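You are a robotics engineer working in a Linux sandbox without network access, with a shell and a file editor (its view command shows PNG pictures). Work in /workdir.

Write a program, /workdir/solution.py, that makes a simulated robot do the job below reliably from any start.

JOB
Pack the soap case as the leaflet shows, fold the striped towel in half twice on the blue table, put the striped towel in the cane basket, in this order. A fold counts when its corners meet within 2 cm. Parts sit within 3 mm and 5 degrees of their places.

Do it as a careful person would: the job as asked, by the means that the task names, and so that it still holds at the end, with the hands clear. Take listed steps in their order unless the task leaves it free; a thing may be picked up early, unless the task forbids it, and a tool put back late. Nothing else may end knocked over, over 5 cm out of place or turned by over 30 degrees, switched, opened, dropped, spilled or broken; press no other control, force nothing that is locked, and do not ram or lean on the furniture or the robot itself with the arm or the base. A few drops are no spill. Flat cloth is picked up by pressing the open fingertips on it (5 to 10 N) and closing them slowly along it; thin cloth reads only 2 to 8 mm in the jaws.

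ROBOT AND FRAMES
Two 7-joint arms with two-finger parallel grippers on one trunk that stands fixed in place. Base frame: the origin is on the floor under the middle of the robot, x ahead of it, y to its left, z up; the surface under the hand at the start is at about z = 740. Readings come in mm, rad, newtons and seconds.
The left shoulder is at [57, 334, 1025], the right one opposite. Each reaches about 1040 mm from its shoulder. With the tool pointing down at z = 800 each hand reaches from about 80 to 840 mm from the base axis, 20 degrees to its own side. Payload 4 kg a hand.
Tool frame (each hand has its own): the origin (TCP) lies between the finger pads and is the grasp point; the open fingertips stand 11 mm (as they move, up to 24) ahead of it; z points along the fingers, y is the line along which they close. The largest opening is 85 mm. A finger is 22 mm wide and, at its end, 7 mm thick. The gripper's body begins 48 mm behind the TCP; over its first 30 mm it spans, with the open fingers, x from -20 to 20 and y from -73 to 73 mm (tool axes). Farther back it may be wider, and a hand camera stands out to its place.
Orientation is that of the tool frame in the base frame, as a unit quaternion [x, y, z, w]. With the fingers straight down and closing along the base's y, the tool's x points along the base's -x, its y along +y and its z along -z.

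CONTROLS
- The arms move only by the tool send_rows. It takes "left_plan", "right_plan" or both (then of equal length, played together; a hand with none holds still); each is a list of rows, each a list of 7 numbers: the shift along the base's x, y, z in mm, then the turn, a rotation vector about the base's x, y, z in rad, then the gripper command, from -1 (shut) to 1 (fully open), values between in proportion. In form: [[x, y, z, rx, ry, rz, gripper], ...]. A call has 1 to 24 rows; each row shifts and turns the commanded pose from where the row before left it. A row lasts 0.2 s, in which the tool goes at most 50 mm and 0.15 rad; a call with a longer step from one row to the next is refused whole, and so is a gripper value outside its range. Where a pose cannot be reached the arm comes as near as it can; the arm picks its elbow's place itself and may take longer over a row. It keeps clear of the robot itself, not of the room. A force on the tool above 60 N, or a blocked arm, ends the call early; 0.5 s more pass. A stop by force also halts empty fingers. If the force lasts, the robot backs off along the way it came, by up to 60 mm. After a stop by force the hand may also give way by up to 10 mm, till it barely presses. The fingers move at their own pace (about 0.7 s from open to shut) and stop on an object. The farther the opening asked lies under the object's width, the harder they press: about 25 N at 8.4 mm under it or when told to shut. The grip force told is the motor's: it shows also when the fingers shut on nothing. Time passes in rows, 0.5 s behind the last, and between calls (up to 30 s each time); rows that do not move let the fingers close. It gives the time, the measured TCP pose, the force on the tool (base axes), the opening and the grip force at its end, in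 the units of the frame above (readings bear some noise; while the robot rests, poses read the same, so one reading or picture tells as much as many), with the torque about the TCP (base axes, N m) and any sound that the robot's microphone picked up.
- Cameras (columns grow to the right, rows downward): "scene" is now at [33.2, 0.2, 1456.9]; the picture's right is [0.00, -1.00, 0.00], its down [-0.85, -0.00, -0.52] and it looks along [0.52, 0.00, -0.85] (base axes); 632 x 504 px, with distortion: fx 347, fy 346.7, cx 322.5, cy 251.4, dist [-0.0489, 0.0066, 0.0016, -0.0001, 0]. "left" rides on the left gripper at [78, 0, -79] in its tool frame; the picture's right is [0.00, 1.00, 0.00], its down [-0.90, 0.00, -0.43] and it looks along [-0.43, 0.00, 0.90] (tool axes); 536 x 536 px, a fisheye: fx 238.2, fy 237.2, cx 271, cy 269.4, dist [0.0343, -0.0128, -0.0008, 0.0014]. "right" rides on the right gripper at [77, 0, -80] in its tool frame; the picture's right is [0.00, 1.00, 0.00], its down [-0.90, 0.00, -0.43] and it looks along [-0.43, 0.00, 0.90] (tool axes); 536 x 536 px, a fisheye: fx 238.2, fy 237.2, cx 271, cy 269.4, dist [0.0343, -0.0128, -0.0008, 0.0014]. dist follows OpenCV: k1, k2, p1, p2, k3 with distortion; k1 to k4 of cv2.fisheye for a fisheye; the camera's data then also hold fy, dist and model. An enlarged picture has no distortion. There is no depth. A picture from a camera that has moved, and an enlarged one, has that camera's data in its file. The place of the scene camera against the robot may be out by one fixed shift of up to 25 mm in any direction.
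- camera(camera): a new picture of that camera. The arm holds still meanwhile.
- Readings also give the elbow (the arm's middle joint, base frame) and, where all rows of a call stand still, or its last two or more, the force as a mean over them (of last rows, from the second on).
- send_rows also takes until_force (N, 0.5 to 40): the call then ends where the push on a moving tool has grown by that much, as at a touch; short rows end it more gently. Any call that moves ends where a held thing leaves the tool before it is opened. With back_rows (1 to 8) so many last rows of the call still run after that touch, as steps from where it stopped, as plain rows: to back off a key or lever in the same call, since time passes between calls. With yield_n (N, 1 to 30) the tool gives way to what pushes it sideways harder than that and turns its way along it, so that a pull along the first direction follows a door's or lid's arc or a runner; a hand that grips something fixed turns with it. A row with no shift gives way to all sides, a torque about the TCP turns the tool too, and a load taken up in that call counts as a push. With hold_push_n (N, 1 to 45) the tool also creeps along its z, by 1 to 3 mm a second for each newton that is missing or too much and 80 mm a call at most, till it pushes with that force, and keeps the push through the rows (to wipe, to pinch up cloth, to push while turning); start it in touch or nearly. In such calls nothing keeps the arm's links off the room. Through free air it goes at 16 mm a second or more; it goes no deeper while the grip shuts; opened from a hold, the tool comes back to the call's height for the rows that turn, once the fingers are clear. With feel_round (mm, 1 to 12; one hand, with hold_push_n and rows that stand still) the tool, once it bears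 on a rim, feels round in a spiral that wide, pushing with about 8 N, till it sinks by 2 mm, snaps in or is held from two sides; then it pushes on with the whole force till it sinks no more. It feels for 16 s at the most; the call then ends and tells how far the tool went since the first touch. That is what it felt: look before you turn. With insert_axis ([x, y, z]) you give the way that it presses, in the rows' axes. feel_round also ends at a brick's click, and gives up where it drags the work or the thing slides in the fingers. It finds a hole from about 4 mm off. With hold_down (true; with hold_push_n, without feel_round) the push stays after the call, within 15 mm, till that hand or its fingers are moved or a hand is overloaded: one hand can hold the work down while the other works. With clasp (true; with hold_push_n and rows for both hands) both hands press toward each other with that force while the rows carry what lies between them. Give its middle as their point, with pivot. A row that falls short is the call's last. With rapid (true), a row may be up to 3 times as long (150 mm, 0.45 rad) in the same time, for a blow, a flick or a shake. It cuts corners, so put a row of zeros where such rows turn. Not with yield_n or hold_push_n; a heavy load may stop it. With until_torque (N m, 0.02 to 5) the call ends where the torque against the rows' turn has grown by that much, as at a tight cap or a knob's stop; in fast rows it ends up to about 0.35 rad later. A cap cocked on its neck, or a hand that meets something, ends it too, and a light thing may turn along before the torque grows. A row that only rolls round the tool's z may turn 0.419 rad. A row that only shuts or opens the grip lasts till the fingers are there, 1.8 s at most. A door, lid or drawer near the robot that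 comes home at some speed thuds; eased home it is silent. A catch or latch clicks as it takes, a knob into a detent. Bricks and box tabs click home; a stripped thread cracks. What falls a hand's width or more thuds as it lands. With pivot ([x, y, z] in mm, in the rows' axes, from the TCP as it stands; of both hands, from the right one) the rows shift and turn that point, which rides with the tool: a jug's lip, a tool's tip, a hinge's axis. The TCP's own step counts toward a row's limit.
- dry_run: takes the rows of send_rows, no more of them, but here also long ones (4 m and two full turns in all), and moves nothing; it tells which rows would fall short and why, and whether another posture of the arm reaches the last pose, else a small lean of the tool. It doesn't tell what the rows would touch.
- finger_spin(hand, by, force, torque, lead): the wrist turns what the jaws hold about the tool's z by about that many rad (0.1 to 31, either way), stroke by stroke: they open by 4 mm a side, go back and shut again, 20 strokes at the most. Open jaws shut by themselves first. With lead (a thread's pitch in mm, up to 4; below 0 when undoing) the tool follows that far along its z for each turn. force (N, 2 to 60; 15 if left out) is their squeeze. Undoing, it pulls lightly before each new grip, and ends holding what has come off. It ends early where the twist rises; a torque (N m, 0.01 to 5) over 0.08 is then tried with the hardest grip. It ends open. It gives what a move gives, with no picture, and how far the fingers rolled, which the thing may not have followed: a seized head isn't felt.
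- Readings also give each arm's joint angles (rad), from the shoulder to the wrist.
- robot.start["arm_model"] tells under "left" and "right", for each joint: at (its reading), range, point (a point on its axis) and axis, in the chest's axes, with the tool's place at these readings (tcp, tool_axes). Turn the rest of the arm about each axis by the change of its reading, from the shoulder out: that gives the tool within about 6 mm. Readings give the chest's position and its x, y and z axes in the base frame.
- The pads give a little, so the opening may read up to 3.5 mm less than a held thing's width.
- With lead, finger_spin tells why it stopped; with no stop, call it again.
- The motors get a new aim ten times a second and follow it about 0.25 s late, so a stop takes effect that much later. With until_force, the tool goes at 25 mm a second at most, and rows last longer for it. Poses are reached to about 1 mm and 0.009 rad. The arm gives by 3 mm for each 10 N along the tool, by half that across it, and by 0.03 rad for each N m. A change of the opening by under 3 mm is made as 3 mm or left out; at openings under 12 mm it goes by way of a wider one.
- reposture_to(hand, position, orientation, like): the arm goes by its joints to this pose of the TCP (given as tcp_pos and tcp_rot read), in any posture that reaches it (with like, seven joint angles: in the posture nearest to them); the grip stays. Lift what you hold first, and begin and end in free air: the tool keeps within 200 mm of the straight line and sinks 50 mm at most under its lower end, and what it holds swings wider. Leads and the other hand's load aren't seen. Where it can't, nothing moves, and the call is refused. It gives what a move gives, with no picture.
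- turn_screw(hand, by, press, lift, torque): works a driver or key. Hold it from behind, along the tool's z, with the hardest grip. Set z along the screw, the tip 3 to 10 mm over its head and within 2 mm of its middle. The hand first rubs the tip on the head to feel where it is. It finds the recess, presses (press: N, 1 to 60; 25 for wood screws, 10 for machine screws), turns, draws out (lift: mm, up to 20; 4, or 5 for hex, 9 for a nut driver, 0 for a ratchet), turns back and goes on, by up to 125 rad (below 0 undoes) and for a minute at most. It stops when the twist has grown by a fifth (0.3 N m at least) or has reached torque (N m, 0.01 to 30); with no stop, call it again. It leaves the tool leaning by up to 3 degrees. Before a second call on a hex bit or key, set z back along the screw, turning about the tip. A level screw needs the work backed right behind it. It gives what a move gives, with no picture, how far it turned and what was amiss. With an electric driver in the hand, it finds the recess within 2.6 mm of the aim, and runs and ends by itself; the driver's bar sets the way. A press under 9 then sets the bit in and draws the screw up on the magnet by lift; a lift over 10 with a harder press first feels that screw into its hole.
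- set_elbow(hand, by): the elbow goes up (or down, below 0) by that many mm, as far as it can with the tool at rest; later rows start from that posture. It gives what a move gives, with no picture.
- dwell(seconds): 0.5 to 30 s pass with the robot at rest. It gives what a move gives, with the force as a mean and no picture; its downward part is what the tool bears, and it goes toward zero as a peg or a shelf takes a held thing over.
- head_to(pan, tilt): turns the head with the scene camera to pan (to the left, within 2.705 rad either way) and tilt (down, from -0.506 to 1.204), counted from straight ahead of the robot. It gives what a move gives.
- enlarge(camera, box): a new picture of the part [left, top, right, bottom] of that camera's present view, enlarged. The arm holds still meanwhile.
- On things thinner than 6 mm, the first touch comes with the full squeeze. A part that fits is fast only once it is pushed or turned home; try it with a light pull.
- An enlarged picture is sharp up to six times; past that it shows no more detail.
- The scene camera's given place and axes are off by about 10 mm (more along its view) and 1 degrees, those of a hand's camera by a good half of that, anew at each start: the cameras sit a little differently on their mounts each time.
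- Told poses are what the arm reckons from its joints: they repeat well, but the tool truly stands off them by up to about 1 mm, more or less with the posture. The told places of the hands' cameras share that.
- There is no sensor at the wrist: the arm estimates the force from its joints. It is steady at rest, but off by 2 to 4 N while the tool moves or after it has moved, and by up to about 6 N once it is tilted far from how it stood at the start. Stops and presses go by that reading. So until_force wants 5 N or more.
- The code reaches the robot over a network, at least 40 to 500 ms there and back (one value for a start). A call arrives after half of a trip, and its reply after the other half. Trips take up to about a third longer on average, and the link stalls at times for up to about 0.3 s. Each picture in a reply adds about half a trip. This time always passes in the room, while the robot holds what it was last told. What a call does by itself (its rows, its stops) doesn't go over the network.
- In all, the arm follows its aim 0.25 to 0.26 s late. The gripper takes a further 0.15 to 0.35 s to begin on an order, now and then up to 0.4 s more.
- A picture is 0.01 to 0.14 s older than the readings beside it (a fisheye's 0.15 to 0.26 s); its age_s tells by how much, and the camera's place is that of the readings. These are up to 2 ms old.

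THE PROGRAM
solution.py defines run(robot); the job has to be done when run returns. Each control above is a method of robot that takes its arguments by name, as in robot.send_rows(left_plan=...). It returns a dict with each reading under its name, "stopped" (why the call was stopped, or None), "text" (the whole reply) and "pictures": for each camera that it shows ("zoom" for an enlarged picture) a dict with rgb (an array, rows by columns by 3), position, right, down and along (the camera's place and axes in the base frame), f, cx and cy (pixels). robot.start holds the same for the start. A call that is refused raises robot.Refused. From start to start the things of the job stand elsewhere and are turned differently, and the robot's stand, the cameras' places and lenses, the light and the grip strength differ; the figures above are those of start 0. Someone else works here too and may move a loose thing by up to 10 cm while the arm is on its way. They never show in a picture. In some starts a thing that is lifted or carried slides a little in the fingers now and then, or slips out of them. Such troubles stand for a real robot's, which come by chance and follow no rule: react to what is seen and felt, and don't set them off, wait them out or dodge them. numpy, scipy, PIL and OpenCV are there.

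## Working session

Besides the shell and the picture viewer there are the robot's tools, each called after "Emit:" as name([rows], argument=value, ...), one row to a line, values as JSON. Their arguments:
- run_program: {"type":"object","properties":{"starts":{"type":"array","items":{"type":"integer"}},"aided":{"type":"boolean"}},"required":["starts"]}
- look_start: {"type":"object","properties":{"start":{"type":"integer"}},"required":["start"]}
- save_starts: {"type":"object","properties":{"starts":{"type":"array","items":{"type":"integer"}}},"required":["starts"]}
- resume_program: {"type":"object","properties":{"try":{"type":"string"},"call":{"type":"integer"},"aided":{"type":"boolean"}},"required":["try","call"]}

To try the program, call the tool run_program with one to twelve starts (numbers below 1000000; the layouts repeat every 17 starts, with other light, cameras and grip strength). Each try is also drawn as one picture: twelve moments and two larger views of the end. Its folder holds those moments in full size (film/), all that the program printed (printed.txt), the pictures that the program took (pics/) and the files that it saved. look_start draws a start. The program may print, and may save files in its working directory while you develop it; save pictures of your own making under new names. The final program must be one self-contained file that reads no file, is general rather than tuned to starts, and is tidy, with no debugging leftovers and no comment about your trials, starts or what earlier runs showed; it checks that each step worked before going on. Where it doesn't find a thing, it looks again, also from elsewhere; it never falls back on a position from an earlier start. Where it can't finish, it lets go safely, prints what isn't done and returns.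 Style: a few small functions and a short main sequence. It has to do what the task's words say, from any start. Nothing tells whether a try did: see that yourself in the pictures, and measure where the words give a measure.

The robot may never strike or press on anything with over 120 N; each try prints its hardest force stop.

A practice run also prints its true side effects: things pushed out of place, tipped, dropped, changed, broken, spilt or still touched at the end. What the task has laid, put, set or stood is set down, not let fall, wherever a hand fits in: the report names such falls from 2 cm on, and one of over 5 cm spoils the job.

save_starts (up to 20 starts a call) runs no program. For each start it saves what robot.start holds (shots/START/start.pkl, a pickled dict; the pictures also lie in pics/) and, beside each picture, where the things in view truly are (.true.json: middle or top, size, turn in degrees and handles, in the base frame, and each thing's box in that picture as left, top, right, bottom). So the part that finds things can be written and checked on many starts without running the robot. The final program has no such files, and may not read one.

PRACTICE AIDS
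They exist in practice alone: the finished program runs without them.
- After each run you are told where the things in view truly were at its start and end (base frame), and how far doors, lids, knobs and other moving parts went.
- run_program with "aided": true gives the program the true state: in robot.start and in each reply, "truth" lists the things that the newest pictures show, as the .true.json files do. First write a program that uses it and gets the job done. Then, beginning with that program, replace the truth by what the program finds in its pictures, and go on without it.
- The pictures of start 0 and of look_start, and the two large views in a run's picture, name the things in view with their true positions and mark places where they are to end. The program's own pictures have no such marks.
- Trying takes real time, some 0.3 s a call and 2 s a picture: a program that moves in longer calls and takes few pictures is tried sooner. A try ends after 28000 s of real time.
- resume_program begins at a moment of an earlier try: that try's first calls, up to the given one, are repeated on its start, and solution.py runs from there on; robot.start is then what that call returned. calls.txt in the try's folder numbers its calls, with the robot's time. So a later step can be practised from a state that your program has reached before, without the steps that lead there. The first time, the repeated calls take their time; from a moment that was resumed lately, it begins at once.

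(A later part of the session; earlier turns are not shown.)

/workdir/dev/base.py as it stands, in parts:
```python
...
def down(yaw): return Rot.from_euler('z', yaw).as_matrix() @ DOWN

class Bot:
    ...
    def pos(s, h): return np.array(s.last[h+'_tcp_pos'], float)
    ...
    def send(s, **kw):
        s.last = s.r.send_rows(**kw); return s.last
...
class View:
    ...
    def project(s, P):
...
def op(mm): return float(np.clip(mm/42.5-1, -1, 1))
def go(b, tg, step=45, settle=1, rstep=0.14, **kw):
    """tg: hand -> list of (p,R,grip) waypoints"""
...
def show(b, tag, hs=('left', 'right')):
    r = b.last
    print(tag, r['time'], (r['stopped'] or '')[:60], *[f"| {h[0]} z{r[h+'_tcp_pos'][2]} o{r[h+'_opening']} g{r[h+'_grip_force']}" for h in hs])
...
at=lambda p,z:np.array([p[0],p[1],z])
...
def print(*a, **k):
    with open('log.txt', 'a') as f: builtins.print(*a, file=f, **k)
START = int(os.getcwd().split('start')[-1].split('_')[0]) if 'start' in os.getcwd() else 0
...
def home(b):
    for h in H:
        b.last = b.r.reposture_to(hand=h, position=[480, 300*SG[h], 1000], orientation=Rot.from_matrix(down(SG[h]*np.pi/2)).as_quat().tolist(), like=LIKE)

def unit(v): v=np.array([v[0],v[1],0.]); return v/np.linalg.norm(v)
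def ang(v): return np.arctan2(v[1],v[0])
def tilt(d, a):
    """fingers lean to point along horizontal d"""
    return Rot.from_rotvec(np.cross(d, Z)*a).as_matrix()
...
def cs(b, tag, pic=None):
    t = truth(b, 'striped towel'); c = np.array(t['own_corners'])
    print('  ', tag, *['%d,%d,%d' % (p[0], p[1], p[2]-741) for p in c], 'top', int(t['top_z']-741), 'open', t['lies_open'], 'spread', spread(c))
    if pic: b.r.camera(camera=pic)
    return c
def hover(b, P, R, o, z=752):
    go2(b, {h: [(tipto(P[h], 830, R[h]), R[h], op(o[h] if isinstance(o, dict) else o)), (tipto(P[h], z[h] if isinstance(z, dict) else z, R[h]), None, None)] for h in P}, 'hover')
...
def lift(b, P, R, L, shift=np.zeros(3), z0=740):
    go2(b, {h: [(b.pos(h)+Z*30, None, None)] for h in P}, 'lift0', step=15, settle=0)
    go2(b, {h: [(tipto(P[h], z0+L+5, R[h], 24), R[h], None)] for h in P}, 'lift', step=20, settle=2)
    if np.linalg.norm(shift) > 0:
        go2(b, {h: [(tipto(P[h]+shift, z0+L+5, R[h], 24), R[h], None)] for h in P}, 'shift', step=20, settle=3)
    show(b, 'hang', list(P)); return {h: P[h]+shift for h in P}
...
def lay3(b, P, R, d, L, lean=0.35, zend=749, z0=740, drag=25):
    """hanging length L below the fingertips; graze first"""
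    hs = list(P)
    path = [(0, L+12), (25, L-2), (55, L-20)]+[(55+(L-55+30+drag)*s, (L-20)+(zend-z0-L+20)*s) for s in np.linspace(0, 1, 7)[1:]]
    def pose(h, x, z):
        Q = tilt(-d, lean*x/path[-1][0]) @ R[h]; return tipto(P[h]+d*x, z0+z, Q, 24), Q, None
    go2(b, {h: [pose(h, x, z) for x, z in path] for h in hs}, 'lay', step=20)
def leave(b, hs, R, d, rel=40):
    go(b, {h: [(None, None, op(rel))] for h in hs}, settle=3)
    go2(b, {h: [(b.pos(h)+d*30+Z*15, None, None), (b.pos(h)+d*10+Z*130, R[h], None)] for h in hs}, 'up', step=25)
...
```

Emit:
run_program(starts=[220,237,254,271,288,305], aided=true)

```text
start 220: the program ran to its end; ended at 87 s after 32 calls; force stops 0; side effects: none; picture: runs/015_start220/film.png
truly, at the start (base frame, mm): copper soap case middle [591.0, 302.0, 756.0], turned -89.0 degrees; soap strainer middle [437.0, 235.0, 761.0], turned 119.0 degrees; laurel soap middle [458.0, 397.0, 757.0], turned 101.0 degrees; rose soap middle [537.0, 437.0, 757.0], turned 123.0 degrees; pumice stone middle [455.0, 482.0, 757.0], turned 86.0 degrees; henna pot middle [618.0, 509.0, 757.0], turned -173.0 degrees; copper case lid middle [708.0, 364.0, 769.0], turned -80.0 degrees; striped towel middle [587.0, -70.0, 741.0], its own corners [[445.0, 140.0, 741.0], [443.0, -262.0, 741.0], [720.0, -273.0, 741.0], [722.0, 127.0, 741.0]], 100% lying open; blue table top [700.0, -20.0, 740.0], turned -90.0 degrees; hamam basket top [577.0, -427.0, 745.0], turned -91.0 degrees; leaflet middle [920.0, 177.0, 873.0], turned -94.0 degrees
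truly, at the end (base frame, mm): copper soap case middle [591.0, 302.0, 756.0], turned -89.0 degrees; soap strainer middle [437.0, 235.0, 761.0], turned 119.0 degrees; laurel soap middle [458.0, 397.0, 757.0], turned 101.0 degrees; rose soap middle [537.0, 437.0, 757.0], turned 123.0 degrees; pumice stone middle [455.0, 482.0, 757.0], turned 86.0 degrees; henna pot middle [618.0, 509.0, 757.0], turned -173.0 degrees; copper case lid middle [708.0, 364.0, 769.0], turned -80.0 degrees; striped towel middle [486.0, -66.0, 744.0], its own corners [[545.0, 140.0, 741.0], [517.0, -229.0, 741.0], [555.0, -251.0, 754.0], [571.0, 97.0, 741.0]], 51% lying open; blue table top [700.0, -20.0, 740.0], turned -90.0 degrees; cane basket middle [577.0, -427.0, 760.0], turned -91.0 degrees

start 237: the program ran to its end; ended at 171 s after 32 calls; force stops 0; side effects: none; picture: runs/015_start237/film.png
truly, at the start (base frame, mm): copper soap case middle [591.0, 302.0, 756.0], turned -89.0 degrees; soap strainer middle [437.0, 235.0, 761.0], turned 119.0 degrees; laurel soap middle [458.0, 397.0, 757.0], turned 101.0 degrees; rose soap middle [537.0, 437.0, 757.0], turned 123.0 degrees; pumice stone middle [455.0, 482.0, 757.0], turned 86.0 degrees; henna pot middle [618.0, 509.0, 757.0], turned -173.0 degrees; copper case lid middle [708.0, 364.0, 769.0], turned -80.0 degrees; striped towel middle [587.0, -70.0, 741.0], its own corners [[445.0, 140.0, 741.0], [443.0, -262.0, 741.0], [720.0, -273.0, 741.0], [722.0, 127.0, 741.0]], 100% lying open; blue table top [700.0, -20.0, 740.0], turned -90.0 degrees; hamam basket top [577.0, -427.0, 745.0], turned -91.0 degrees; cane basket middle [577.0, -427.0, 760.0], turned -91.0 degrees
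truly, at the end (base frame, mm): copper soap case middle [591.0, 302.0, 756.0], turned -89.0 degrees; soap strainer middle [437.0, 235.0, 761.0], turned 119.0 degrees; laurel soap middle [458.0, 397.0, 757.0], turned 101.0 degrees; rose soap middle [537.0, 437.0, 757.0], turned 123.0 degrees; pumice stone middle [455.0, 482.0, 757.0], turned 86.0 degrees; henna pot middle [618.0, 509.0, 757.0], turned -173.0 degrees; copper case lid middle [708.0, 364.0, 769.0], turned -80.0 degrees; striped towel middle [490.0, -73.0, 745.0], its own corners [[577.0, 90.0, 741.0], [557.0, -228.0, 741.0], [561.0, -230.0, 743.0], [579.0, 68.0, 742.0]], 44% lying open; blue table top [700.0, -20.0, 740.0], turned -90.0 degrees; hamam basket top [577.0, -427.0, 745.0], turned -91.0 degrees; cane basket middle [577.0, -427.0, 760.0], turned -91.0 degrees

start 254: the program ran to its end; ended at 82 s after 28 calls; force stops 0; side effects: none; picture: runs/015_start254/film.png
truly, at the start (base frame, mm): copper soap case middle [591.0, 302.0, 756.0], turned -89.0 degrees; soap strainer middle [437.0, 235.0, 761.0], turned 119.0 degrees; laurel soap middle [458.0, 396.0, 757.0], turned 101.0 degrees; rose soap middle [537.0, 437.0, 757.0], turned 122.0 degrees; pumice stone middle [455.0, 482.0, 757.0], turned 86.0 degrees; henna pot middle [618.0, 509.0, 757.0], turned -173.0 degrees; copper case lid middle [708.0, 363.0, 769.0], turned -80.0 degrees; striped towel middle [586.0, -70.0, 741.0], its own corners [[445.0, 139.0, 741.0], [443.0, -262.0, 741.0], [720.0, -274.0, 741.0], [722.0, 127.0, 741.0]], 100% lying open; blue table top [700.0, -20.0, 740.0], turned -90.0 degrees; hamam basket top [576.0, -428.0, 745.0], turned -91.0 degrees
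truly, at the end (base frame, mm): copper soap case middle [591.0, 302.0, 756.0], turned -89.0 degrees; soap strainer middle [437.0, 235.0, 761.0], turned 119.0 degrees; laurel soap middle [458.0, 396.0, 757.0], turned 101.0 degrees; rose soap middle [537.0, 437.0, 757.0], turned 122.0 degrees; pumice stone middle [455.0, 482.0, 757.0], turned 86.0 degrees; henna pot middle [618.0, 509.0, 757.0], turned -173.0 degrees; copper case lid middle [708.0, 363.0, 769.0], turned -80.0 degrees; striped towel middle [512.0, -97.0, 752.0], its own corners [[451.0, 3.0, 766.0], [501.0, 9.0, 741.0], [527.0, -4.0, 741.0], [527.0, 17.0, 741.0]], 26% lying open; blue table top [700.0, -20.0, 740.0], turned -90.0 degrees; hamam basket top [576.0, -428.0, 745.0], turned -91.0 degrees; cane basket middle [576.0, -428.0, 760.0], turned -91.0 degrees

start 271: the program ran to its end; ended at 63 s after 24 calls; force stops 0; side effects: hamam towel is still touched; picture: runs/015_start271/film.png
truly, at the start (base frame, mm): copper soap case middle [591.0, 302.0, 756.0], turned -89.0 degrees; soap strainer middle [437.0, 235.0, 761.0], turned 119.0 degrees; laurel soap middle [458.0, 396.0, 757.0], turned 101.0 degrees; rose soap middle [537.0, 437.0, 757.0], turned 122.0 degrees; pumice stone middle [455.0, 482.0, 757.0], turned 86.0 degrees; henna pot middle [618.0, 509.0, 757.0], turned -173.0 degrees; copper case lid middle [708.0, 363.0, 769.0], turned -80.0 degrees; striped towel middle [586.0, -70.0, 741.0], its own corners [[445.0, 139.0, 741.0], [443.0, -262.0, 741.0], [720.0, -274.0, 741.0], [722.0, 127.0, 741.0]], 100% lying open; blue table top [700.0, -20.0, 740.0], turned -90.0 degrees; hamam basket top [576.0, -428.0, 745.0], turned -91.0 degrees
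truly, at the end (base frame, mm): copper soap case middle [591.0, 302.0, 756.0], turned -89.0 degrees; soap strainer middle [437.0, 235.0, 761.0], turned 119.0 degrees; laurel soap middle [458.0, 396.0, 757.0], turned 101.0 degrees; rose soap middle [537.0, 437.0, 757.0], turned 122.0 degrees; pumice stone middle [455.0, 482.0, 757.0], turned 86.0 degrees; henna pot middle [618.0, 509.0, 757.0], turned -173.0 degrees; copper case lid middle [708.0, 363.0, 769.0], turned -80.0 degrees; striped towel middle [476.0, -59.0, 763.0], its own corners [[526.0, 45.0, 750.0], [532.0, 23.0, 747.0], [538.0, 3.0, 746.0], [491.0, 34.0, 746.0]], 21% lying open; blue table top [700.0, -20.0, 740.0], turned -90.0 degrees; hamam basket top [576.0, -428.0, 745.0], turned -91.0 degrees; cane basket middle [576.0, -428.0, 760.0], turned -91.0 degrees

start 288: the program ran to its end; ended at 107 s after 50 calls; force stops 0; side effects: none; picture: runs/015_start288/film.png
truly, at the start (base frame, mm): copper soap case middle [591.0, 302.0, 756.0], turned -89.0 degrees; soap strainer middle [437.0, 235.0, 761.0], turned 119.0 degrees; laurel soap middle [458.0, 396.0, 757.0], turned 101.0 degrees; rose soap middle [537.0, 437.0, 757.0], turned 122.0 degrees; pumice stone middle [455.0, 482.0, 757.0], turned 86.0 degrees; henna pot middle [618.0, 509.0, 757.0], turned -173.0 degrees; copper case lid middle [708.0, 363.0, 769.0], turned -80.0 degrees; striped towel middle [586.0, -70.0, 741.0], its own corners [[445.0, 139.0, 741.0], [443.0, -262.0, 741.0], [720.0, -274.0, 741.0], [722.0, 127.0, 741.0]], 100% lying open; blue table top [700.0, -20.0, 740.0], turned -90.0 degrees; hamam basket top [576.0, -428.0, 745.0], turned -91.0 degrees
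truly, at the end (base frame, mm): copper soap case middle [591.0, 302.0, 756.0], turned -89.0 degrees; soap strainer middle [437.0, 235.0, 761.0], turned 119.0 degrees; laurel soap middle [458.0, 396.0, 757.0], turned 101.0 degrees; rose soap middle [537.0, 437.0, 757.0], turned 122.0 degrees; pumice stone middle [455.0, 482.0, 757.0], turned 86.0 degrees; henna pot middle [618.0, 509.0, 757.0], turned -173.0 degrees; copper case lid middle [708.0, 363.0, 769.0], turned -80.0 degrees; striped towel middle [371.0, -232.0, 749.0], its own corners [[357.0, -169.0, 637.0], [398.0, -224.0, 778.0], [438.0, -321.0, 741.0], [379.0, -165.0, 741.0]], 17% lying open; blue table top [700.0, -20.0, 740.0], turned -90.0 degrees; hamam basket top [576.0, -428.0, 745.0], turned -91.0 degrees; cane basket middle [576.0, -428.0, 760.0], turned -91.0 degrees

start 305: the program ran to its end; ended at 106 s after 50 calls; force stops 0; side effects: none; picture: runs/015_start305/film.png
truly, at the start (base frame, mm): copper soap case middle [591.0, 302.0, 756.0], turned -89.0 degrees; soap strainer middle [437.0, 235.0, 761.0], turned 119.0 degrees; laurel soap middle [458.0, 396.0, 757.0], turned 101.0 degrees; rose soap middle [537.0, 437.0, 757.0], turned 122.0 degrees; pumice stone middle [455.0, 482.0, 757.0], turned 86.0 degrees; henna pot middle [618.0, 509.0, 757.0], turned -173.0 degrees; copper case lid middle [708.0, 363.0, 769.0], turned -80.0 degrees; striped towel middle [586.0, -70.0, 741.0], its own corners [[445.0, 139.0, 741.0], [443.0, -262.0, 741.0], [720.0, -274.0, 741.0], [722.0, 127.0, 741.0]], 100% lying open; blue table top [700.0, -20.0, 740.0], turned -90.0 degrees; hamam basket top [576.0, -428.0, 745.0], turned -91.0 degrees
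truly, at the end (base frame, mm): copper soap case middle [591.0, 302.0, 756.0], turned -89.0 degrees; soap strainer middle [437.0, 235.0, 761.0], turned 119.0 degrees; laurel soap middle [458.0, 396.0, 757.0], turned 101.0 degrees; rose soap middle [537.0, 437.0, 757.0], turned 122.0 degrees; pumice stone middle [455.0, 482.0, 757.0], turned 86.0 degrees; henna pot middle [618.0, 509.0, 757.0], turned -173.0 degrees; copper case lid middle [708.0, 363.0, 769.0], turned -80.0 degrees; striped towel middle [409.0, -295.0, 753.0], its own corners [[483.0, -305.0, 741.0], [446.0, -321.0, 762.0], [478.0, -368.0, 776.0], [469.0, -294.0, 742.0]], 21% lying open; blue table top [700.0, -20.0, 740.0], turned -90.0 degrees; hamam basket top [578.0, -439.0, 745.0], turned -88.0 degrees; cane basket middle [578.0, -439.0, 760.0], turned -88.0 degrees
```

```bash
cd /workdir; cat runs/015_*/log.txt | grep -v "^hang " | cut -c1-130
```

```text
V 0
pinch 30.0  | l z766.2 o2.4 g24.0 | r z765.5 o6.1 g3.6
   hang1 580,141,4 555,-255,3 601,-272,3 606,129,5 top 139 open 0.17 spread 414
   FOLD1 538,141,0 511,-237,0 540,-269,12 542,129,2 top 17 open 0.53 spread 410
   pairs 13.0 45.0
grip 58.4  | r z766.3 o2.0 g24.5
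   F3 542,136,0 514,-232,0 552,-254,7 562,105,0 top 20 open 0.5 spread 390
grip 64.0  | r z761.2 o59.8 g0.1
   back 542,140,0 515,-234,0 551,-256,14 561,110,0 top 17 open 0.52 spread 396
grip 79.7  | r z766.3 o3.7 g9.3
   F7 550,120,0 520,-216,0 559,-236,9 575,75,0 top 41 open 0.47 spread 356
grip 85.1  | r z760.7 o60.5 g0.6
   back 545,140,0 517,-229,0 555,-251,13 571,97,0 top 27 open 0.51 spread 391
V 1
pinch 30.3  | l z765.8 o2.4 g35.3 | r z764.9 o6.5 g4.7
   hang1 586,139,4 566,-261,12 584,-279,22 594,120,2 top 140 open 0.14 spread 418
   FOLD1 539,138,0 529,-264,0 525,-279,0 543,122,2 top 17 open 0.52 spread 417
   pairs 17.0 16.0
grip 58.1  | r z765.6 o11.2 g35.7
   F14 554,113,0 548,-240,0 548,-251,1 558,93,1 top 32 open 0.47 spread 364
grip 62.6  | r z759.2 o61.9 g4.1
STOP stopped in row 3 (right hand): the held thing left the tool; the commanded pose is now the
   back 548,131,0 542,-257,0 541,-268,1 553,112,1 top 21 open 0.52 spread 399
grip 118.5  | r z725.1 o88.1 g6.0
   F28 572,105,0 557,-229,0 560,-234,2 575,83,0 top 34 open 0.45 spread 339
grip 169.7  | r z725.1 o88.1 g6.2
STOP stopped in row 3 (right hand): the held thing left the tool; the commanded pose is now the
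   back 577,90,0 557,-228,0 561,-230,2 579,68,1 top 39 open 0.44 spread 320
V 2
pinch 30.5  | l z765.6 o2.4 g27.3 | r z765.5 o6.4 g3.8
   hang1 579,138,4 575,-263,10 586,-279,22 598,121,1 top 139 open 0.12 spread 417
   FOLD1 539,137,0 532,-263,0 523,-279,0 544,122,2 top 22 open 0.52 spread 416
   pairs 16.0 18.0
grip 65.1  | r z766.0 o5.2 g3.0
   pinched 503,125,0 505,-255,0 492,-270,0 510,112,2 top 27 open 0.48 spread 395
   hang2 467,75,0 524,82,0 520,62,0 529,99,0 top 220 open 0.14 spread 66
   FOLD2 451,3,25 501,9,0 527,-4,0 527,17,0 top 32 open 0.26 spread 81
V 3
pinch 16.8  | l z765.6 o2.6 g33.4 | r z765.5 o1.9 g34.1
   hang1 580,140,4 578,-259,3 590,-272,3 584,120,2 top 139 open 0.12 spread 412
   FOLD1 539,140,0 538,-260,0 540,-272,1 542,128,2 top 17 open 0.54 spread 412
   pairs 13.0 12.0
grip 52.0  | r z766.9 o4.8 g9.0
   pinched 507,127,0 511,-251,0 512,-264,1 511,117,2 top 30 open 0.49 spread 391
   hang2 504,64,0 530,59,5 545,49,26 528,94,23 top 236 open 0.13 spread 51
   SHORT lay right 61 [ 412.2 -126.   806.9] [-0.208, 1.335, -1.491, 2.531, -1.07, -1.552, 0.696]
V 4
pinch 30.1  | l z765.5 o2.5 g28.1 | r z766.6 o8.6 g6.5
   hang1 572,132,5 593,-264,13 592,-286,42 586,110,4 top 141 open 0.16 spread 420
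   FOLD1 539,132,0 520,-268,1 506,-285,0 543,112,1 top 33 open 0.5 spread 418
   pairs 20.0 22.0
grip 58.5  | r z766.9 o2.5 g33.6
   scooped 534,127,0 512,-265,1 481,-270,18 539,108,1 top 38 open 0.47 spread 401
   hang2 453,-233,0 453,-311,255 521,-258,379 454,-278,0 top 396 open 0.11 spread 386
   near 452,-234,0 452,-88,11 524,-156,43 411,-270,16 top 61 open 0.2 spread 187
   there 414,-256,0 396,-142,29 417,-239,36 377,-299,10 top 49 open 0.18 spread 159
grip 81.7  | r z765.1 o62.3 g0.8
   FOLD2 410,-273,0 401,-149,20 434,-261,16 371,-307,3 top 43 open 0.2 spread 162
grip 89.7  | r z769.9 o6.8 g17.0
   scooped 384,-281,17 399,-150,28 397,-239,23 333,-268,20 top 50 open 0.16 spread 135
   hang3 339,-149,4 402,-41,148 401,-119,136 373,-131,37 top 187 open 0.13 spread 191
grip 105.4  | r z763.5 o85.0 g1.3
   MOVED 358,-170,-104 398,-224,37 438,-321,0 379,-165,0 top 49 open 0.17 spread 200
V 5
pinch 26.9  | l z765.3 o2.4 g30.1 | r z765.1 o2.4 g25.9
   hang1 580,139,4 580,-260,4 590,-273,4 583,122,3 top 140 open 0.11 spread 412
   FOLD1 539,140,0 537,-261,0 539,-273,1 542,128,2 top 17 open 0.55 spread 413
   pairs 13.0 12.0
grip 54.7  | r z766.1 o3.2 g7.9
   scooped 538,138,0 532,-219,6 530,-233,0 542,125,2 top 40 open 0.46 spread 371
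   hang2 483,-278,0 530,-281,311 535,-282,311 488,-277,11 top 365 open 0.08 spread 315
   near 479,-282,0 532,-143,1 539,-145,1 488,-257,0 top 56 open 0.3 spread 150
   there 461,-319,0 474,-200,2 480,-233,14 469,-297,0 top 44 open 0.27 spread 120
grip 79.0  | r z755.6 o84.8 g0.4
   FOLD2 473,-319,0 458,-250,3 484,-296,19 476,-318,0 top 45 open 0.24 spread 71
grip 88.0  | r z769.2 o8.9 g28.0
   scooped 480,-265,5 450,-230,4 469,-271,19 473,-280,0 top 42 open 0.21 spread 55
   hang3 476,-157,115 446,-132,159 463,-170,168 467,-150,114 top 199 open 0.1 spread 59
grip 104.3  | r z762.7 o71.3 g1.5
   MOVED 483,-305,0 446,-321,21 478,-368,35 469,-294,1 top 49 open 0.21 spread 82
```

```bash
cd /workdir
cat > dev/crop.py <<'E'
import sys
from PIL import Image
out,cols,sc=sys.argv[1],int(sys.argv[2]),float(sys.argv[3]);box=[int(x) for x in sys.argv[4].split(',')]
ims=[Image.open(f).convert('RGB').crop(box) for f in sys.argv[5:]]
w,h=int(ims[0].width*sc),int(ims[0].height*sc);M=Image.new('RGB',(w*cols,h*((len(ims)+cols-1)//cols)))
for k,i in enumerate(ims): M.paste(i.resize((w,h),Image.LANCZOS),(w*(k%cols),h*(k//cols)))
M.save(out)
E
f(){ ls runs/015_start$1/pics/*_scene.png | sed -n 2,3p; }; python3 dev/crop.py my/a.png 4 1.6 230,110,450,290 $(f 220) $(f 288) $(f 237) $(f 271)
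```

```text
(no output)
```

View /workdir/my/a.png

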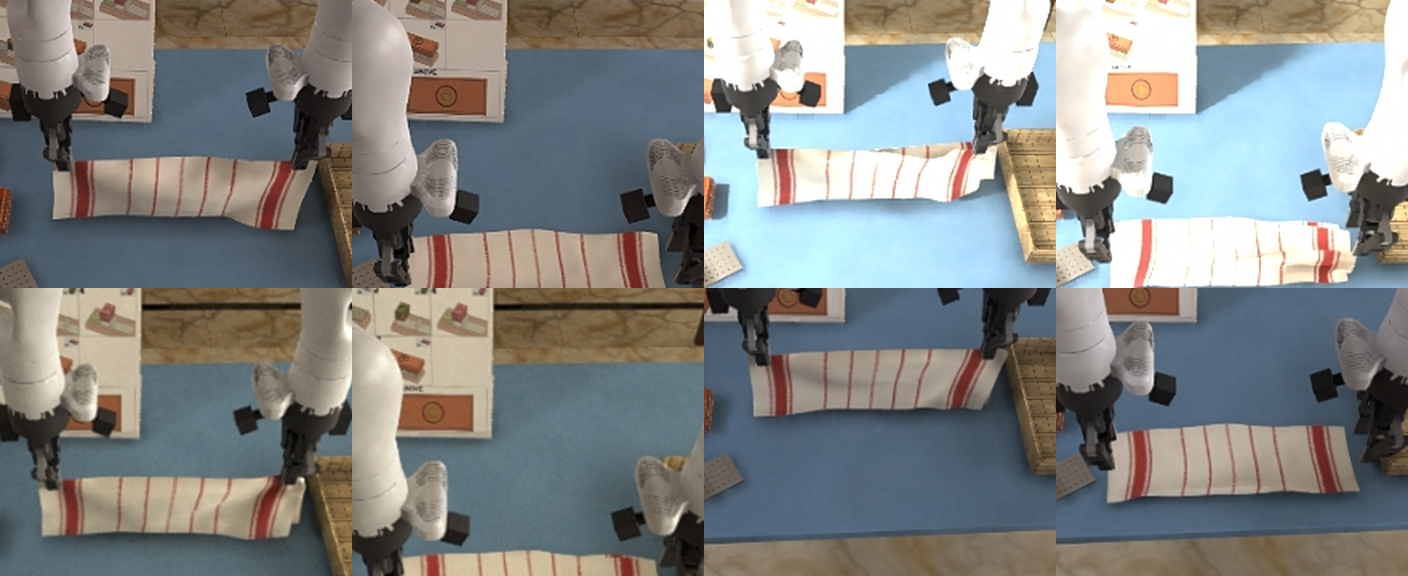

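```bash
cd /workdir && cat dev/util.py | head -20; cat > /tmp/t.py <<'E'
import sys,pickle,json,glob,numpy as np,cv2
sys.path.insert(0,'dev')
src=open('dev/base.py').read().split('def zoom')[0]; exec(src)
S=pickle.load(open('shots/0/start.pkl','rb'))
v=View(S['pictures']['right'])
T=json.load(open(glob.glob('shots/0/pics/*scene*.true.json')[0]));T=T if isinstance(T,list) else T['things']
c=np.array([x for x in T if 'towel' in x['name']][0]['own_corners']);print(c)
k=2.2
xs=np.arange(720,370,-1/k);ys=np.arange(170,-300,-1/k)
G=np.stack(np.broadcast_arrays(xs[:,None],ys[None],741.),-1)
u=v.project(G).astype(np.float32)
im=cv2.remap(np.ascontiguousarray(v.rgb[...,::-1]),u[...,0],u[...,1],cv2.INTER_CUBIC)
cv2.polylines(im,[np.int32([[(170-p[1])*k,(720-p[0])*k] for p in c])],True,(0,255,0),1)
cv2.imwrite('my/a.png',im)
E
python3 /tmp/t.py
```

```text
import json, numpy as np
from PIL import Image
def loadpic(f):
    p=json.load(open(f.replace('.png','.json'))); p['rgb']=np.array(Image.open(f).convert('RGB')); return p
[[ 410.  145.  748.]
 [ 401. -255.  741.]
 [ 678. -271.  741.]
 [ 686.  130.  741.]]
```

View /workdir/my/a.png

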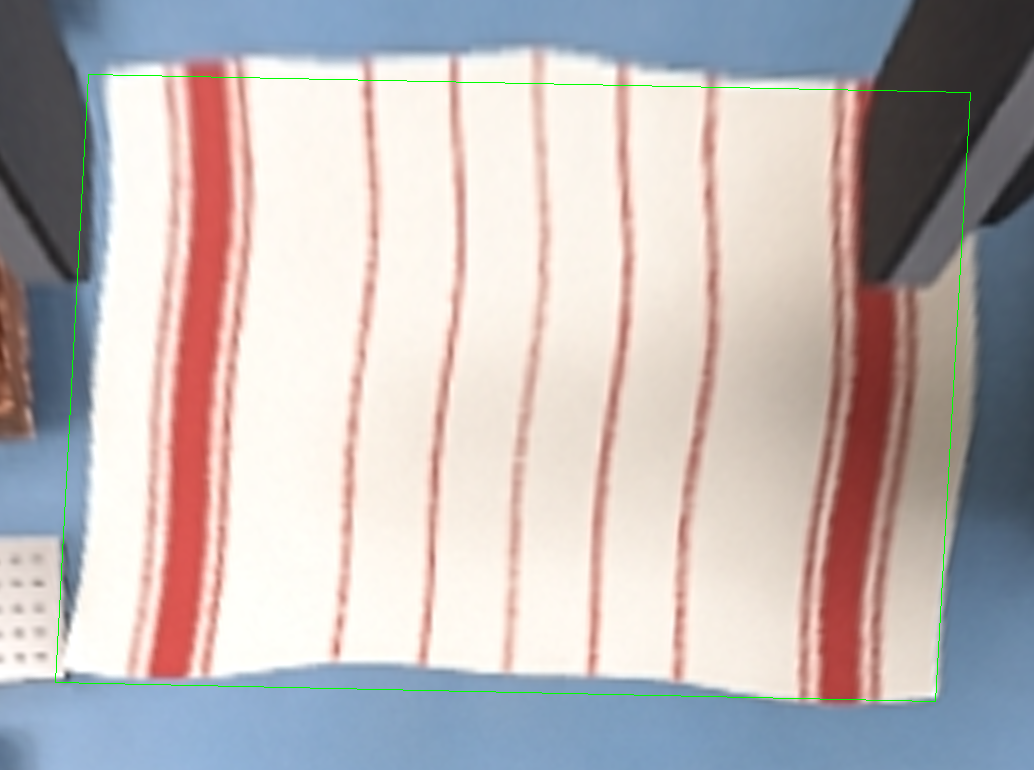

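```bash
cd /workdir
cat >> dev/base.py <<'E'
def pinch2(b, hs, o, F=7, d=(0, 0, 0), step=6):
    b.send(**{h+'_plan': [[0]*6+[op(o)]]*8 for h in hs}, hold_push_n=F)
    os_ = list(np.linspace(o, 15, int(round((o-15)/step))+1))+[0]
    rows = [(np.array(d, float)*(p-max(q, 4))/2).tolist()+[0, 0, 0, op(q)] for p, q in zip(os_, os_[1:])]+[[0]*6+[-1]]*3
    b.send(**{h+'_plan': rows for h in hs}, hold_push_n=F)
    for h in hs: b.grip[h] = -1
    show(b, 'pinch', hs)
def foldA(b, robot, xend=400, inset=15, F=7, o=60, off=0):
    T = {t['name']: t for t in robot.start['truth']}; c = np.array(T['striped towel']['own_corners'])
    nl, nr, fr, fl = c
    ey = unit(nl+fl-nr-fr); ex = np.cross(ey, Z); yaw = ang(ex)
    R = {'left': down(yaw+np.pi/2), 'right': down(yaw-np.pi/2)}
    P = {'left': (fl+nl)/2-ey*(inset+6)+ex*off, 'right': (fr+nr)/2+ey*(inset-6)+ex*off}
    hover(b, P, R, o); pinch2(b, H, o, F); cs(b, 'pinched', 'right')
    P = lift(b, P, R, 125, ex*(xend+165-c[:, 0].mean())); cs(b, 'hang1')
    lay3(b, P, R, -ex, 139-o/2); leave(b, H, R, -ex); c = cs(b, 'FOLD1')
    print('   pairs', (c[3]-c[0])[:2], (c[2]-c[1])[:2])
    return c, ex, ey, yaw
E
cat > dev/e3.py <<'E'
def main(robot):
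    b=Bot(robot); home(b); V=START//17%12
    inset,F1,off,F2,o2,tv=[(15,7,0,13,60,0),(8,7,0,13,50,1),(15,12,0,13,72,2),(22,12,0,10,60,3),(15,12,4,16,60,0),(15,12,-4,13,44,2)][V%6]
    print('V',V,inset,F1,off,F2,o2,tv)
    c,ex,ey,yaw=foldA(b,robot,400,inset,F1,60,off)
    M=c.mean(0)
    R={'left':tilt(ex,.1)@down(yaw),'right':tilt(-ex,.1)@down(yaw-np.pi)}
    P={'left':M-ex*120,'right':M-ex*25}
    go(b,{'left':[(at(P['left']+ey*130,880),down(yaw+.7),None),(None,R['left'],None)],'right':[(at(P['right']-ey*130,880),down(yaw-2.4),None),(None,R['right'],None)]})
    hover(b,P,R,o2); pinch2(b,H,o2,F2); cs(b,'pinched','right')
    P=lift(b,P,R,220-o2/2,ey*130+ex*20); cs(b,'hang2','right')
    lay3(b,P,R,-ey,200-o2/2,zend=751); leave(b,H,R,-ey); c=cs(b,'FOLD2','right')
    go(b,{'left':[([450,330,950],down(1),None)]})
    hs=['right']; o=84; F=[10,14][tv%2]; g=o-10
    d=ey if tv<2 else -ey
    E=c.mean(0)-ex*60-(0 if tv<2 else ey*198)
    R={'right':tilt(-d,-.03)@down(yaw-np.pi)}
    hover(b,{'right':E-d*(o/2-10)},R,o); pinch2(b,hs,o,F,-d); cs(b,'scooped','right')
    R={'right':down(yaw-np.pi)}
    P=lift(b,{'right':E-d*g},R,200-g+30,-d*100); cs(b,'hang3','right')
    lay3(b,P,R,d,200-g+10,lean=0,zend=753); cs(b,'laid')
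    go(b,{'right':[(b.pos('right')+d*38,None,1)]},step=6,settle=3); go(b,{'right':[(b.pos('right')+Z*120,None,None)]}); cs(b,'MOVED','right')
E
cat dev/base.py dev/e3.py > solution.py; python3 -c "import ast;ast.parse(open('solution.py').read())"
```

```text
(no output)
```

Emit:
run_program(starts=[220,237,254,271,288,305], aided=true)

```text
start 220: the program ran to its end; ended at 45 s after 14 calls; force stops 0; side effects: none; picture: runs/016_start220/film.png
truly, at the start (base frame, mm): copper soap case middle [591.0, 302.0, 756.0], turned -89.0 degrees; soap strainer middle [437.0, 235.0, 761.0], turned 119.0 degrees; laurel soap middle [458.0, 397.0, 757.0], turned 101.0 degrees; rose soap middle [537.0, 437.0, 757.0], turned 123.0 degrees; pumice stone middle [455.0, 482.0, 757.0], turned 86.0 degrees; henna pot middle [618.0, 509.0, 757.0], turned -173.0 degrees; copper case lid middle [708.0, 364.0, 769.0], turned -80.0 degrees; striped towel middle [587.0, -70.0, 741.0], its own corners [[445.0, 140.0, 741.0], [443.0, -262.0, 741.0], [720.0, -273.0, 741.0], [722.0, 127.0, 741.0]], 100% lying open; blue table top [700.0, -20.0, 740.0], turned -90.0 degrees; hamam basket top [577.0, -427.0, 745.0], turned -91.0 degrees; leaflet middle [920.0, 177.0, 873.0], turned -94.0 degrees
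truly, at the end (base frame, mm): copper soap case middle [591.0, 302.0, 756.0], turned -89.0 degrees; soap strainer middle [437.0, 235.0, 761.0], turned 119.0 degrees; laurel soap middle [458.0, 397.0, 757.0], turned 101.0 degrees; rose soap middle [537.0, 437.0, 757.0], turned 123.0 degrees; pumice stone middle [455.0, 482.0, 757.0], turned 86.0 degrees; henna pot middle [618.0, 509.0, 757.0], turned -173.0 degrees; copper case lid middle [708.0, 364.0, 769.0], turned -80.0 degrees; striped towel middle [459.0, -67.0, 742.0], its own corners [[514.0, 145.0, 741.0], [522.0, -257.0, 741.0], [520.0, -272.0, 741.0], [523.0, 129.0, 742.0]], 55% lying open; blue table top [700.0, -20.0, 740.0], turned -90.0 degrees; hamam basket top [577.0, -427.0, 745.0], turned -91.0 degrees; cane basket middle [577.0, -427.0, 760.0], turned -91.0 degrees

start 237: the program ran to its end; ended at 44 s after 14 calls; force stops 0; side effects: none; picture: runs/016_start237/film.png
truly, at the start (base frame, mm): copper soap case middle [591.0, 302.0, 756.0], turned -89.0 degrees; soap strainer middle [437.0, 235.0, 761.0], turned 119.0 degrees; laurel soap middle [458.0, 397.0, 757.0], turned 101.0 degrees; rose soap middle [537.0, 437.0, 757.0], turned 123.0 degrees; pumice stone middle [455.0, 482.0, 757.0], turned 86.0 degrees; henna pot middle [618.0, 509.0, 757.0], turned -173.0 degrees; copper case lid middle [708.0, 364.0, 769.0], turned -80.0 degrees; striped towel middle [587.0, -70.0, 741.0], its own corners [[445.0, 140.0, 741.0], [443.0, -262.0, 741.0], [720.0, -273.0, 741.0], [722.0, 127.0, 741.0]], 100% lying open; blue table top [700.0, -20.0, 740.0], turned -90.0 degrees; hamam basket top [577.0, -427.0, 745.0], turned -91.0 degrees; cane basket middle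 [577.0, -427.0, 760.0], turned -91.0 degrees
truly, at the end (base frame, mm): copper soap case middle [591.0, 302.0, 756.0], turned -89.0 degrees; soap strainer middle [437.0, 235.0, 761.0], turned 119.0 degrees; laurel soap middle [458.0, 397.0, 757.0], turned 101.0 degrees; rose soap middle [537.0, 437.0, 757.0], turned 123.0 degrees; pumice stone middle [455.0, 482.0, 757.0], turned 86.0 degrees; henna pot middle [618.0, 509.0, 757.0], turned -173.0 degrees; copper case lid middle [708.0, 364.0, 769.0], turned -80.0 degrees; striped towel middle [459.0, -69.0, 742.0], its own corners [[520.0, 140.0, 741.0], [520.0, -261.0, 741.0], [520.0, -274.0, 742.0], [524.0, 127.0, 743.0]], 54% lying open; blue table top [700.0, -20.0, 740.0], turned -90.0 degrees; hamam basket top [577.0, -427.0, 745.0], turned -91.0 degrees; cane basket middle [577.0, -427.0, 760.0], turned -91.0 degrees

start 254: the program ran to its end; ended at 46 s after 14 calls; force stops 0; side effects: none; picture: runs/016_start254/film.png
truly, at the start (base frame, mm): copper soap case middle [591.0, 302.0, 756.0], turned -89.0 degrees; soap strainer middle [437.0, 235.0, 761.0], turned 119.0 degrees; laurel soap middle [458.0, 396.0, 757.0], turned 101.0 degrees; rose soap middle [537.0, 437.0, 757.0], turned 122.0 degrees; pumice stone middle [455.0, 482.0, 757.0], turned 86.0 degrees; henna pot middle [618.0, 509.0, 757.0], turned -173.0 degrees; copper case lid middle [708.0, 363.0, 769.0], turned -80.0 degrees; striped towel middle [586.0, -70.0, 741.0], its own corners [[445.0, 139.0, 741.0], [443.0, -262.0, 741.0], [720.0, -274.0, 741.0], [722.0, 127.0, 741.0]], 100% lying open; blue table top [700.0, -20.0, 740.0], turned -90.0 degrees; hamam basket top [576.0, -428.0, 745.0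], turned -91.0 degrees
truly, at the end (base frame, mm): copper soap case middle [591.0, 302.0, 756.0], turned -89.0 degrees; soap strainer middle [437.0, 235.0, 761.0], turned 119.0 degrees; laurel soap middle [458.0, 396.0, 757.0], turned 101.0 degrees; rose soap middle [537.0, 437.0, 757.0], turned 122.0 degrees; pumice stone middle [455.0, 482.0, 757.0], turned 86.0 degrees; henna pot middle [618.0, 509.0, 757.0], turned -173.0 degrees; copper case lid middle [708.0, 363.0, 769.0], turned -80.0 degrees; striped towel middle [458.0, -69.0, 742.0], its own corners [[516.0, 142.0, 741.0], [521.0, -259.0, 741.0], [521.0, -273.0, 741.0], [524.0, 128.0, 742.0]], 55% lying open; blue table top [700.0, -20.0, 740.0], turned -90.0 degrees; hamam basket top [576.0, -428.0, 745.0], turned -91.0 degrees; cane basket middle [576.0, -428.0, 760.0], turned -91.0 degrees

start 271: the program ran to its end; ended at 42 s after 14 calls; force stops 0; side effects: none; picture: runs/016_start271/film.png
truly, at the start (base frame, mm): copper soap case middle [591.0, 302.0, 756.0], turned -89.0 degrees; soap strainer middle [437.0, 235.0, 761.0], turned 119.0 degrees; laurel soap middle [458.0, 396.0, 757.0], turned 101.0 degrees; rose soap middle [537.0, 437.0, 757.0], turned 122.0 degrees; pumice stone middle [455.0, 482.0, 757.0], turned 86.0 degrees; henna pot middle [618.0, 509.0, 757.0], turned -173.0 degrees; copper case lid middle [708.0, 363.0, 769.0], turned -80.0 degrees; striped towel middle [586.0, -70.0, 741.0], its own corners [[445.0, 139.0, 741.0], [443.0, -262.0, 741.0], [720.0, -274.0, 741.0], [722.0, 127.0, 741.0]], 100% lying open; blue table top [700.0, -20.0, 740.0], turned -90.0 degrees; hamam basket top [576.0, -428.0, 745.0], turned -91.0 degrees
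truly, at the end (base frame, mm): copper soap case middle [591.0, 302.0, 756.0], turned -89.0 degrees; soap strainer middle [437.0, 235.0, 761.0], turned 119.0 degrees; laurel soap middle [458.0, 396.0, 757.0], turned 101.0 degrees; rose soap middle [537.0, 437.0, 757.0], turned 122.0 degrees; pumice stone middle [455.0, 482.0, 757.0], turned 86.0 degrees; henna pot middle [618.0, 509.0, 757.0], turned -173.0 degrees; copper case lid middle [708.0, 363.0, 769.0], turned -80.0 degrees; striped towel middle [448.0, -73.0, 745.0], its own corners [[512.0, 133.0, 741.0], [415.0, -212.0, 741.0], [501.0, -283.0, 741.0], [522.0, 116.0, 742.0]], 51% lying open; blue table top [700.0, -20.0, 740.0], turned -90.0 degrees; hamam basket top [576.0, -428.0, 745.0], turned -91.0 degrees; cane basket middle [576.0, -428.0, 760.0], turned -91.0 degrees

start 288: the program ran to its end; ended at 46 s after 14 calls; force stops 0; side effects: hamam towel is still touched; picture: runs/016_start288/film.png
truly, at the start (base frame, mm): copper soap case middle [591.0, 302.0, 756.0], turned -89.0 degrees; soap strainer middle [437.0, 235.0, 761.0], turned 119.0 degrees; laurel soap middle [458.0, 396.0, 757.0], turned 101.0 degrees; rose soap middle [537.0, 437.0, 757.0], turned 122.0 degrees; pumice stone middle [455.0, 482.0, 757.0], turned 86.0 degrees; henna pot middle [618.0, 509.0, 757.0], turned -173.0 degrees; copper case lid middle [708.0, 363.0, 769.0], turned -80.0 degrees; striped towel middle [586.0, -70.0, 741.0], its own corners [[445.0, 139.0, 741.0], [443.0, -262.0, 741.0], [720.0, -274.0, 741.0], [722.0, 127.0, 741.0]], 100% lying open; blue table top [700.0, -20.0, 740.0], turned -90.0 degrees; hamam basket top [576.0, -428.0, 745.0], turned -91.0 degrees
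truly, at the end (base frame, mm): copper soap case middle [591.0, 302.0, 756.0], turned -89.0 degrees; soap strainer middle [437.0, 235.0, 761.0], turned 119.0 degrees; laurel soap middle [458.0, 396.0, 757.0], turned 101.0 degrees; rose soap middle [537.0, 437.0, 757.0], turned 122.0 degrees; pumice stone middle [455.0, 482.0, 757.0], turned 86.0 degrees; henna pot middle [618.0, 509.0, 757.0], turned -173.0 degrees; copper case lid middle [708.0, 363.0, 769.0], turned -80.0 degrees; striped towel middle [451.0, -61.0, 744.0], its own corners [[493.0, 154.0, 741.0], [522.0, -245.0, 741.0], [523.0, -262.0, 741.0], [503.0, 137.0, 741.0]], 52% lying open; blue table top [700.0, -20.0, 740.0], turned -90.0 degrees; cane basket middle [576.0, -428.0, 760.0], turned -91.0 degrees

start 305: the program ran to its end; ended at 45 s after 14 calls; force stops 0; side effects: hamam towel is still touched; picture: runs/016_start305/film.png
truly, at the start (base frame, mm): copper soap case middle [591.0, 302.0, 756.0], turned -89.0 degrees; soap strainer middle [437.0, 235.0, 761.0], turned 119.0 degrees; laurel soap middle [458.0, 396.0, 757.0], turned 101.0 degrees; rose soap middle [537.0, 437.0, 757.0], turned 122.0 degrees; pumice stone middle [455.0, 482.0, 757.0], turned 86.0 degrees; henna pot middle [618.0, 509.0, 757.0], turned -173.0 degrees; copper case lid middle [708.0, 363.0, 769.0], turned -80.0 degrees; striped towel middle [586.0, -70.0, 741.0], its own corners [[445.0, 139.0, 741.0], [443.0, -262.0, 741.0], [720.0, -274.0, 741.0], [722.0, 127.0, 741.0]], 100% lying open; blue table top [700.0, -20.0, 740.0], turned -90.0 degrees; hamam basket top [576.0, -428.0, 745.0], turned -91.0 degrees
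truly, at the end (base frame, mm): copper soap case middle [591.0, 302.0, 756.0], turned -89.0 degrees; soap strainer middle [437.0, 235.0, 761.0], turned 119.0 degrees; laurel soap middle [458.0, 396.0, 757.0], turned 101.0 degrees; rose soap middle [537.0, 437.0, 757.0], turned 122.0 degrees; pumice stone middle [455.0, 482.0, 757.0], turned 86.0 degrees; henna pot middle [618.0, 509.0, 757.0], turned -173.0 degrees; copper case lid middle [708.0, 363.0, 769.0], turned -80.0 degrees; striped towel middle [442.0, -72.0, 742.0], its own corners [[500.0, 140.0, 741.0], [493.0, -253.0, 741.0], [499.0, -280.0, 741.0], [517.0, 116.0, 741.0]], 54% lying open; blue table top [700.0, -20.0, 740.0], turned -90.0 degrees; hamam basket top [576.0, -428.0, 745.0], turned -91.0 degrees; cane basket middle [576.0, -428.0, 760.0], turned -91.0 degrees
```

```bash
cd /workdir; cat runs/016_*/log.txt | cut -c1-130
```

```text
V 0 15 7 0 13 60 0
pinch 29.4  | l z766.2 o2.4 g23.2 | r z765.7 o6.1 g3.2
   pinched 469,138,0 470,-264,0 693,-278,0 703,124,0 top 17 open 0.87 spread 472
hang 35.3  | l z894.1 o2.4 g22.8 | r z893.8 o2.4 g23.4
   hang1 563,144,11 568,-257,5 577,-271,9 582,129,9 top 144 open 0.15 spread 415
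   SHORT up left 123 [379.5 113.2 779.6] [1.136, 0.614, 0.466, 2.339, 0.848, -0.023, -0.056]
V 1 8 7 0 13 50 1
pinch 30.1  | l z765.8 o2.4 g35.3 | r z765.0 o3.1 g3.6
   pinched 469,140,0 465,-262,0 701,-274,0 702,127,0 top 18 open 0.9 spread 475
hang 35.5  | l z894.2 o2.4 g36.2 | r z893.9 o2.4 g36.1
   hang1 559,140,9 561,-260,7 566,-273,9 565,124,7 top 146 open 0.11 spread 413
   SHORT up left 122 [379.3 120.1 779.5] [1.121, 0.611, 0.478, 2.356, 0.833, -0.051, -0.017]
V 2 15 12 0 13 72 2
pinch 31.9  | l z765.8 o5.2 g2.9 | r z765.5 o6.8 g7.2
   pinched 470,139,0 470,-263,0 704,-273,0 701,128,0 top 17 open 0.89 spread 474
hang 37.1  | l z894.6 o2.4 g27.8 | r z894.1 o2.4 g27.8
   hang1 559,142,11 567,-259,4 582,-272,9 581,128,9 top 145 open 0.11 spread 415
   SHORT up left 123 [379.6 112.8 778.7] [1.124, 0.614, 0.456, 2.337, 0.841, -0.024, -0.045]
V 3 22 12 0 10 60 3
pinch 22.7  | l z765.5 o2.6 g33.8 | r z765.6 o3.8 g6.8
   pinched 479,140,0 475,-262,0 689,-275,0 696,126,0 top 19 open 0.83 spread 465
hang 27.3  | l z893.7 o2.6 g33.9 | r z894.1 o3.5 g4.1
   hang1 546,133,13 533,-253,45 566,-281,27 566,118,10 top 145 open 0.18 spread 415
   SHORT up left 116 [364.1 106.3 787.4] [1.157, 0.578, 0.433, 2.351, 0.852, 0.019, -0.096]
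V 4 15 12 4 16 60 0
pinch 25.7  | l z765.7 o8.3 g33.4 | r z765.8 o2.5 g34.5
   pinched 492,143,0 473,-259,0 693,-275,0 696,126,0 top 18 open 0.82 spread 464
hang 30.4  | l z893.5 o3.2 g14.7 | r z893.4 o2.5 g34.2
   hang1 580,152,29 555,-247,6 582,-263,10 588,133,27 top 144 open 0.16 spread 415
   SHORT up left 117 [367.9 112.6 786.8] [1.173, 0.586, 0.466, 2.356, 0.86, 0.007, -0.087]
V 5 15 12 -4 13 44 2
pinch 30.2  | l z765.3 o2.4 g29.6 | r z766.5 o4.1 g6.9
   pinched 481,139,0 478,-262,0 684,-278,0 699,123,0 top 20 open 0.84 spread 464
hang 35.4  | l z894.3 o2.4 g29.7 | r z893.2 o3.5 g5.2
   hang1 552,140,30 536,-253,26 527,-277,30 581,111,12 top 146 open 0.13 spread 418
   SHORT up left 122 [375.1 113.3 778.6] [1.134, 0.613, 0.461, 2.346, 0.834, -0.026, -0.044]
```

```bash
cd /workdir
python3 - <<'E'
s=open('dev/base.py').read()
i=s.rindex('def foldA')
s=s[:i]+'''def foldA(b, robot, xend=590, inset=15, F=7, o=60, off=0):
    T = {t['name']: t for t in robot.start['truth']}; c = np.array(T['striped towel']['own_corners'])
    nl, nr, fr, fl = c
    ey = unit(nl+fl-nr-fr); ex = np.cross(ey, Z); yaw = ang(ex)
    R = {'left': down(yaw+np.pi/2), 'right': down(yaw-np.pi/2)}
    P = {'left': (fl+nl)/2-ey*(inset+6)+ex*off, 'right': (fr+nr)/2+ey*(inset-6)+ex*off}
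    hover(b, P, R, o); pinch2(b, H, o, F)
    P = lift(b, P, R, 132, ex*(xend-175-c[:, 0].mean())); cs(b, 'hang1')
    lay3(b, P, R, ex, 120); leave(b, H, R, ex); c = cs(b, 'FOLD1')
    print('   pairs', (c[3]-c[0])[:2], (c[2]-c[1])[:2])
    return c, ex, ey, yaw
'''
open('dev/base.py','w').write(s)
E
cat > dev/e3.py <<'E'
def main(robot):
    b=Bot(robot); home(b); V=START//17%12
    o1,inset,hx,F2,o2,tv=[(50,8,-4,7,50,0),(50,14,-4,10,50,1),(46,10,8,10,50,2),(54,10,22,13,50,3),(50,5,-4,10,58,4),(50,10,22,13,70,5)][V%6]
    print('V',V,o1,inset,hx,F2,o2,tv)
    c,ex,ey,yaw=foldA(b,robot,590,inset,7,o1)
    M=c.mean(0)-ey*6
    R={'left':tilt(ex,.1)@down(yaw),'right':tilt(-ex,.1)@down(yaw-np.pi)}
    P={'left':M+ex*hx,'right':M+ex*128}
    go(b,{'left':[(at(P['left']+ey*130,880),down(yaw+.7),None),(None,R['left'],None)],'right':[(at(P['right']-ey*130,880),down(yaw-2.4),None),(None,R['right'],None)]})
    hover(b,P,R,o2); robot.camera(camera='left'); pinch2(b,H,o2,F2); cs(b,'pinched','left')
    P=lift(b,P,R,193,-ey*70-ex*20); cs(b,'hang2','left')
    lay3(b,P,R,ey,180,zend=751); leave(b,H,R,ey); c=cs(b,'FOLD2','left')
    go(b,{'left':[([450,330,950],down(1),None)]})
    hs=['right']; d=-ey
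    o,F,out,sl=[(70,10,8,1),(84,14,8,1),(70,14,-12,-1),(84,14,-12,-1),(60,14,8,1),(70,14,-12,0)][tv]
    E=c.mean(0)+ex*45
    R={'right':tilt(-d,-.03 if out>0 else 0)@down(yaw-np.pi)}
    A=E-d*(o/2-out)
    hover(b,{'right':A},R,o); pinch2(b,hs,o,F,-d*sl); cs(b,'scooped','right')
    R={'right':down(yaw-np.pi)}
    P=lift(b,{'right':b.pos('right')},R,175,-d*100); cs(b,'hang3','right')
    lay3(b,P,R,d,150,lean=0,zend=753); cs(b,'laid')
    go(b,{'right':[(b.pos('right')+d*20,None,op(50))]},step=6,settle=3); go(b,{'right':[(b.pos('right')+Z*120,None,None)]}); cs(b,'MOVED','right')
E
cat dev/base.py dev/e3.py > solution.py; python3 -c "import ast;ast.parse(open('solution.py').read())"
```

```text
(no output)
```

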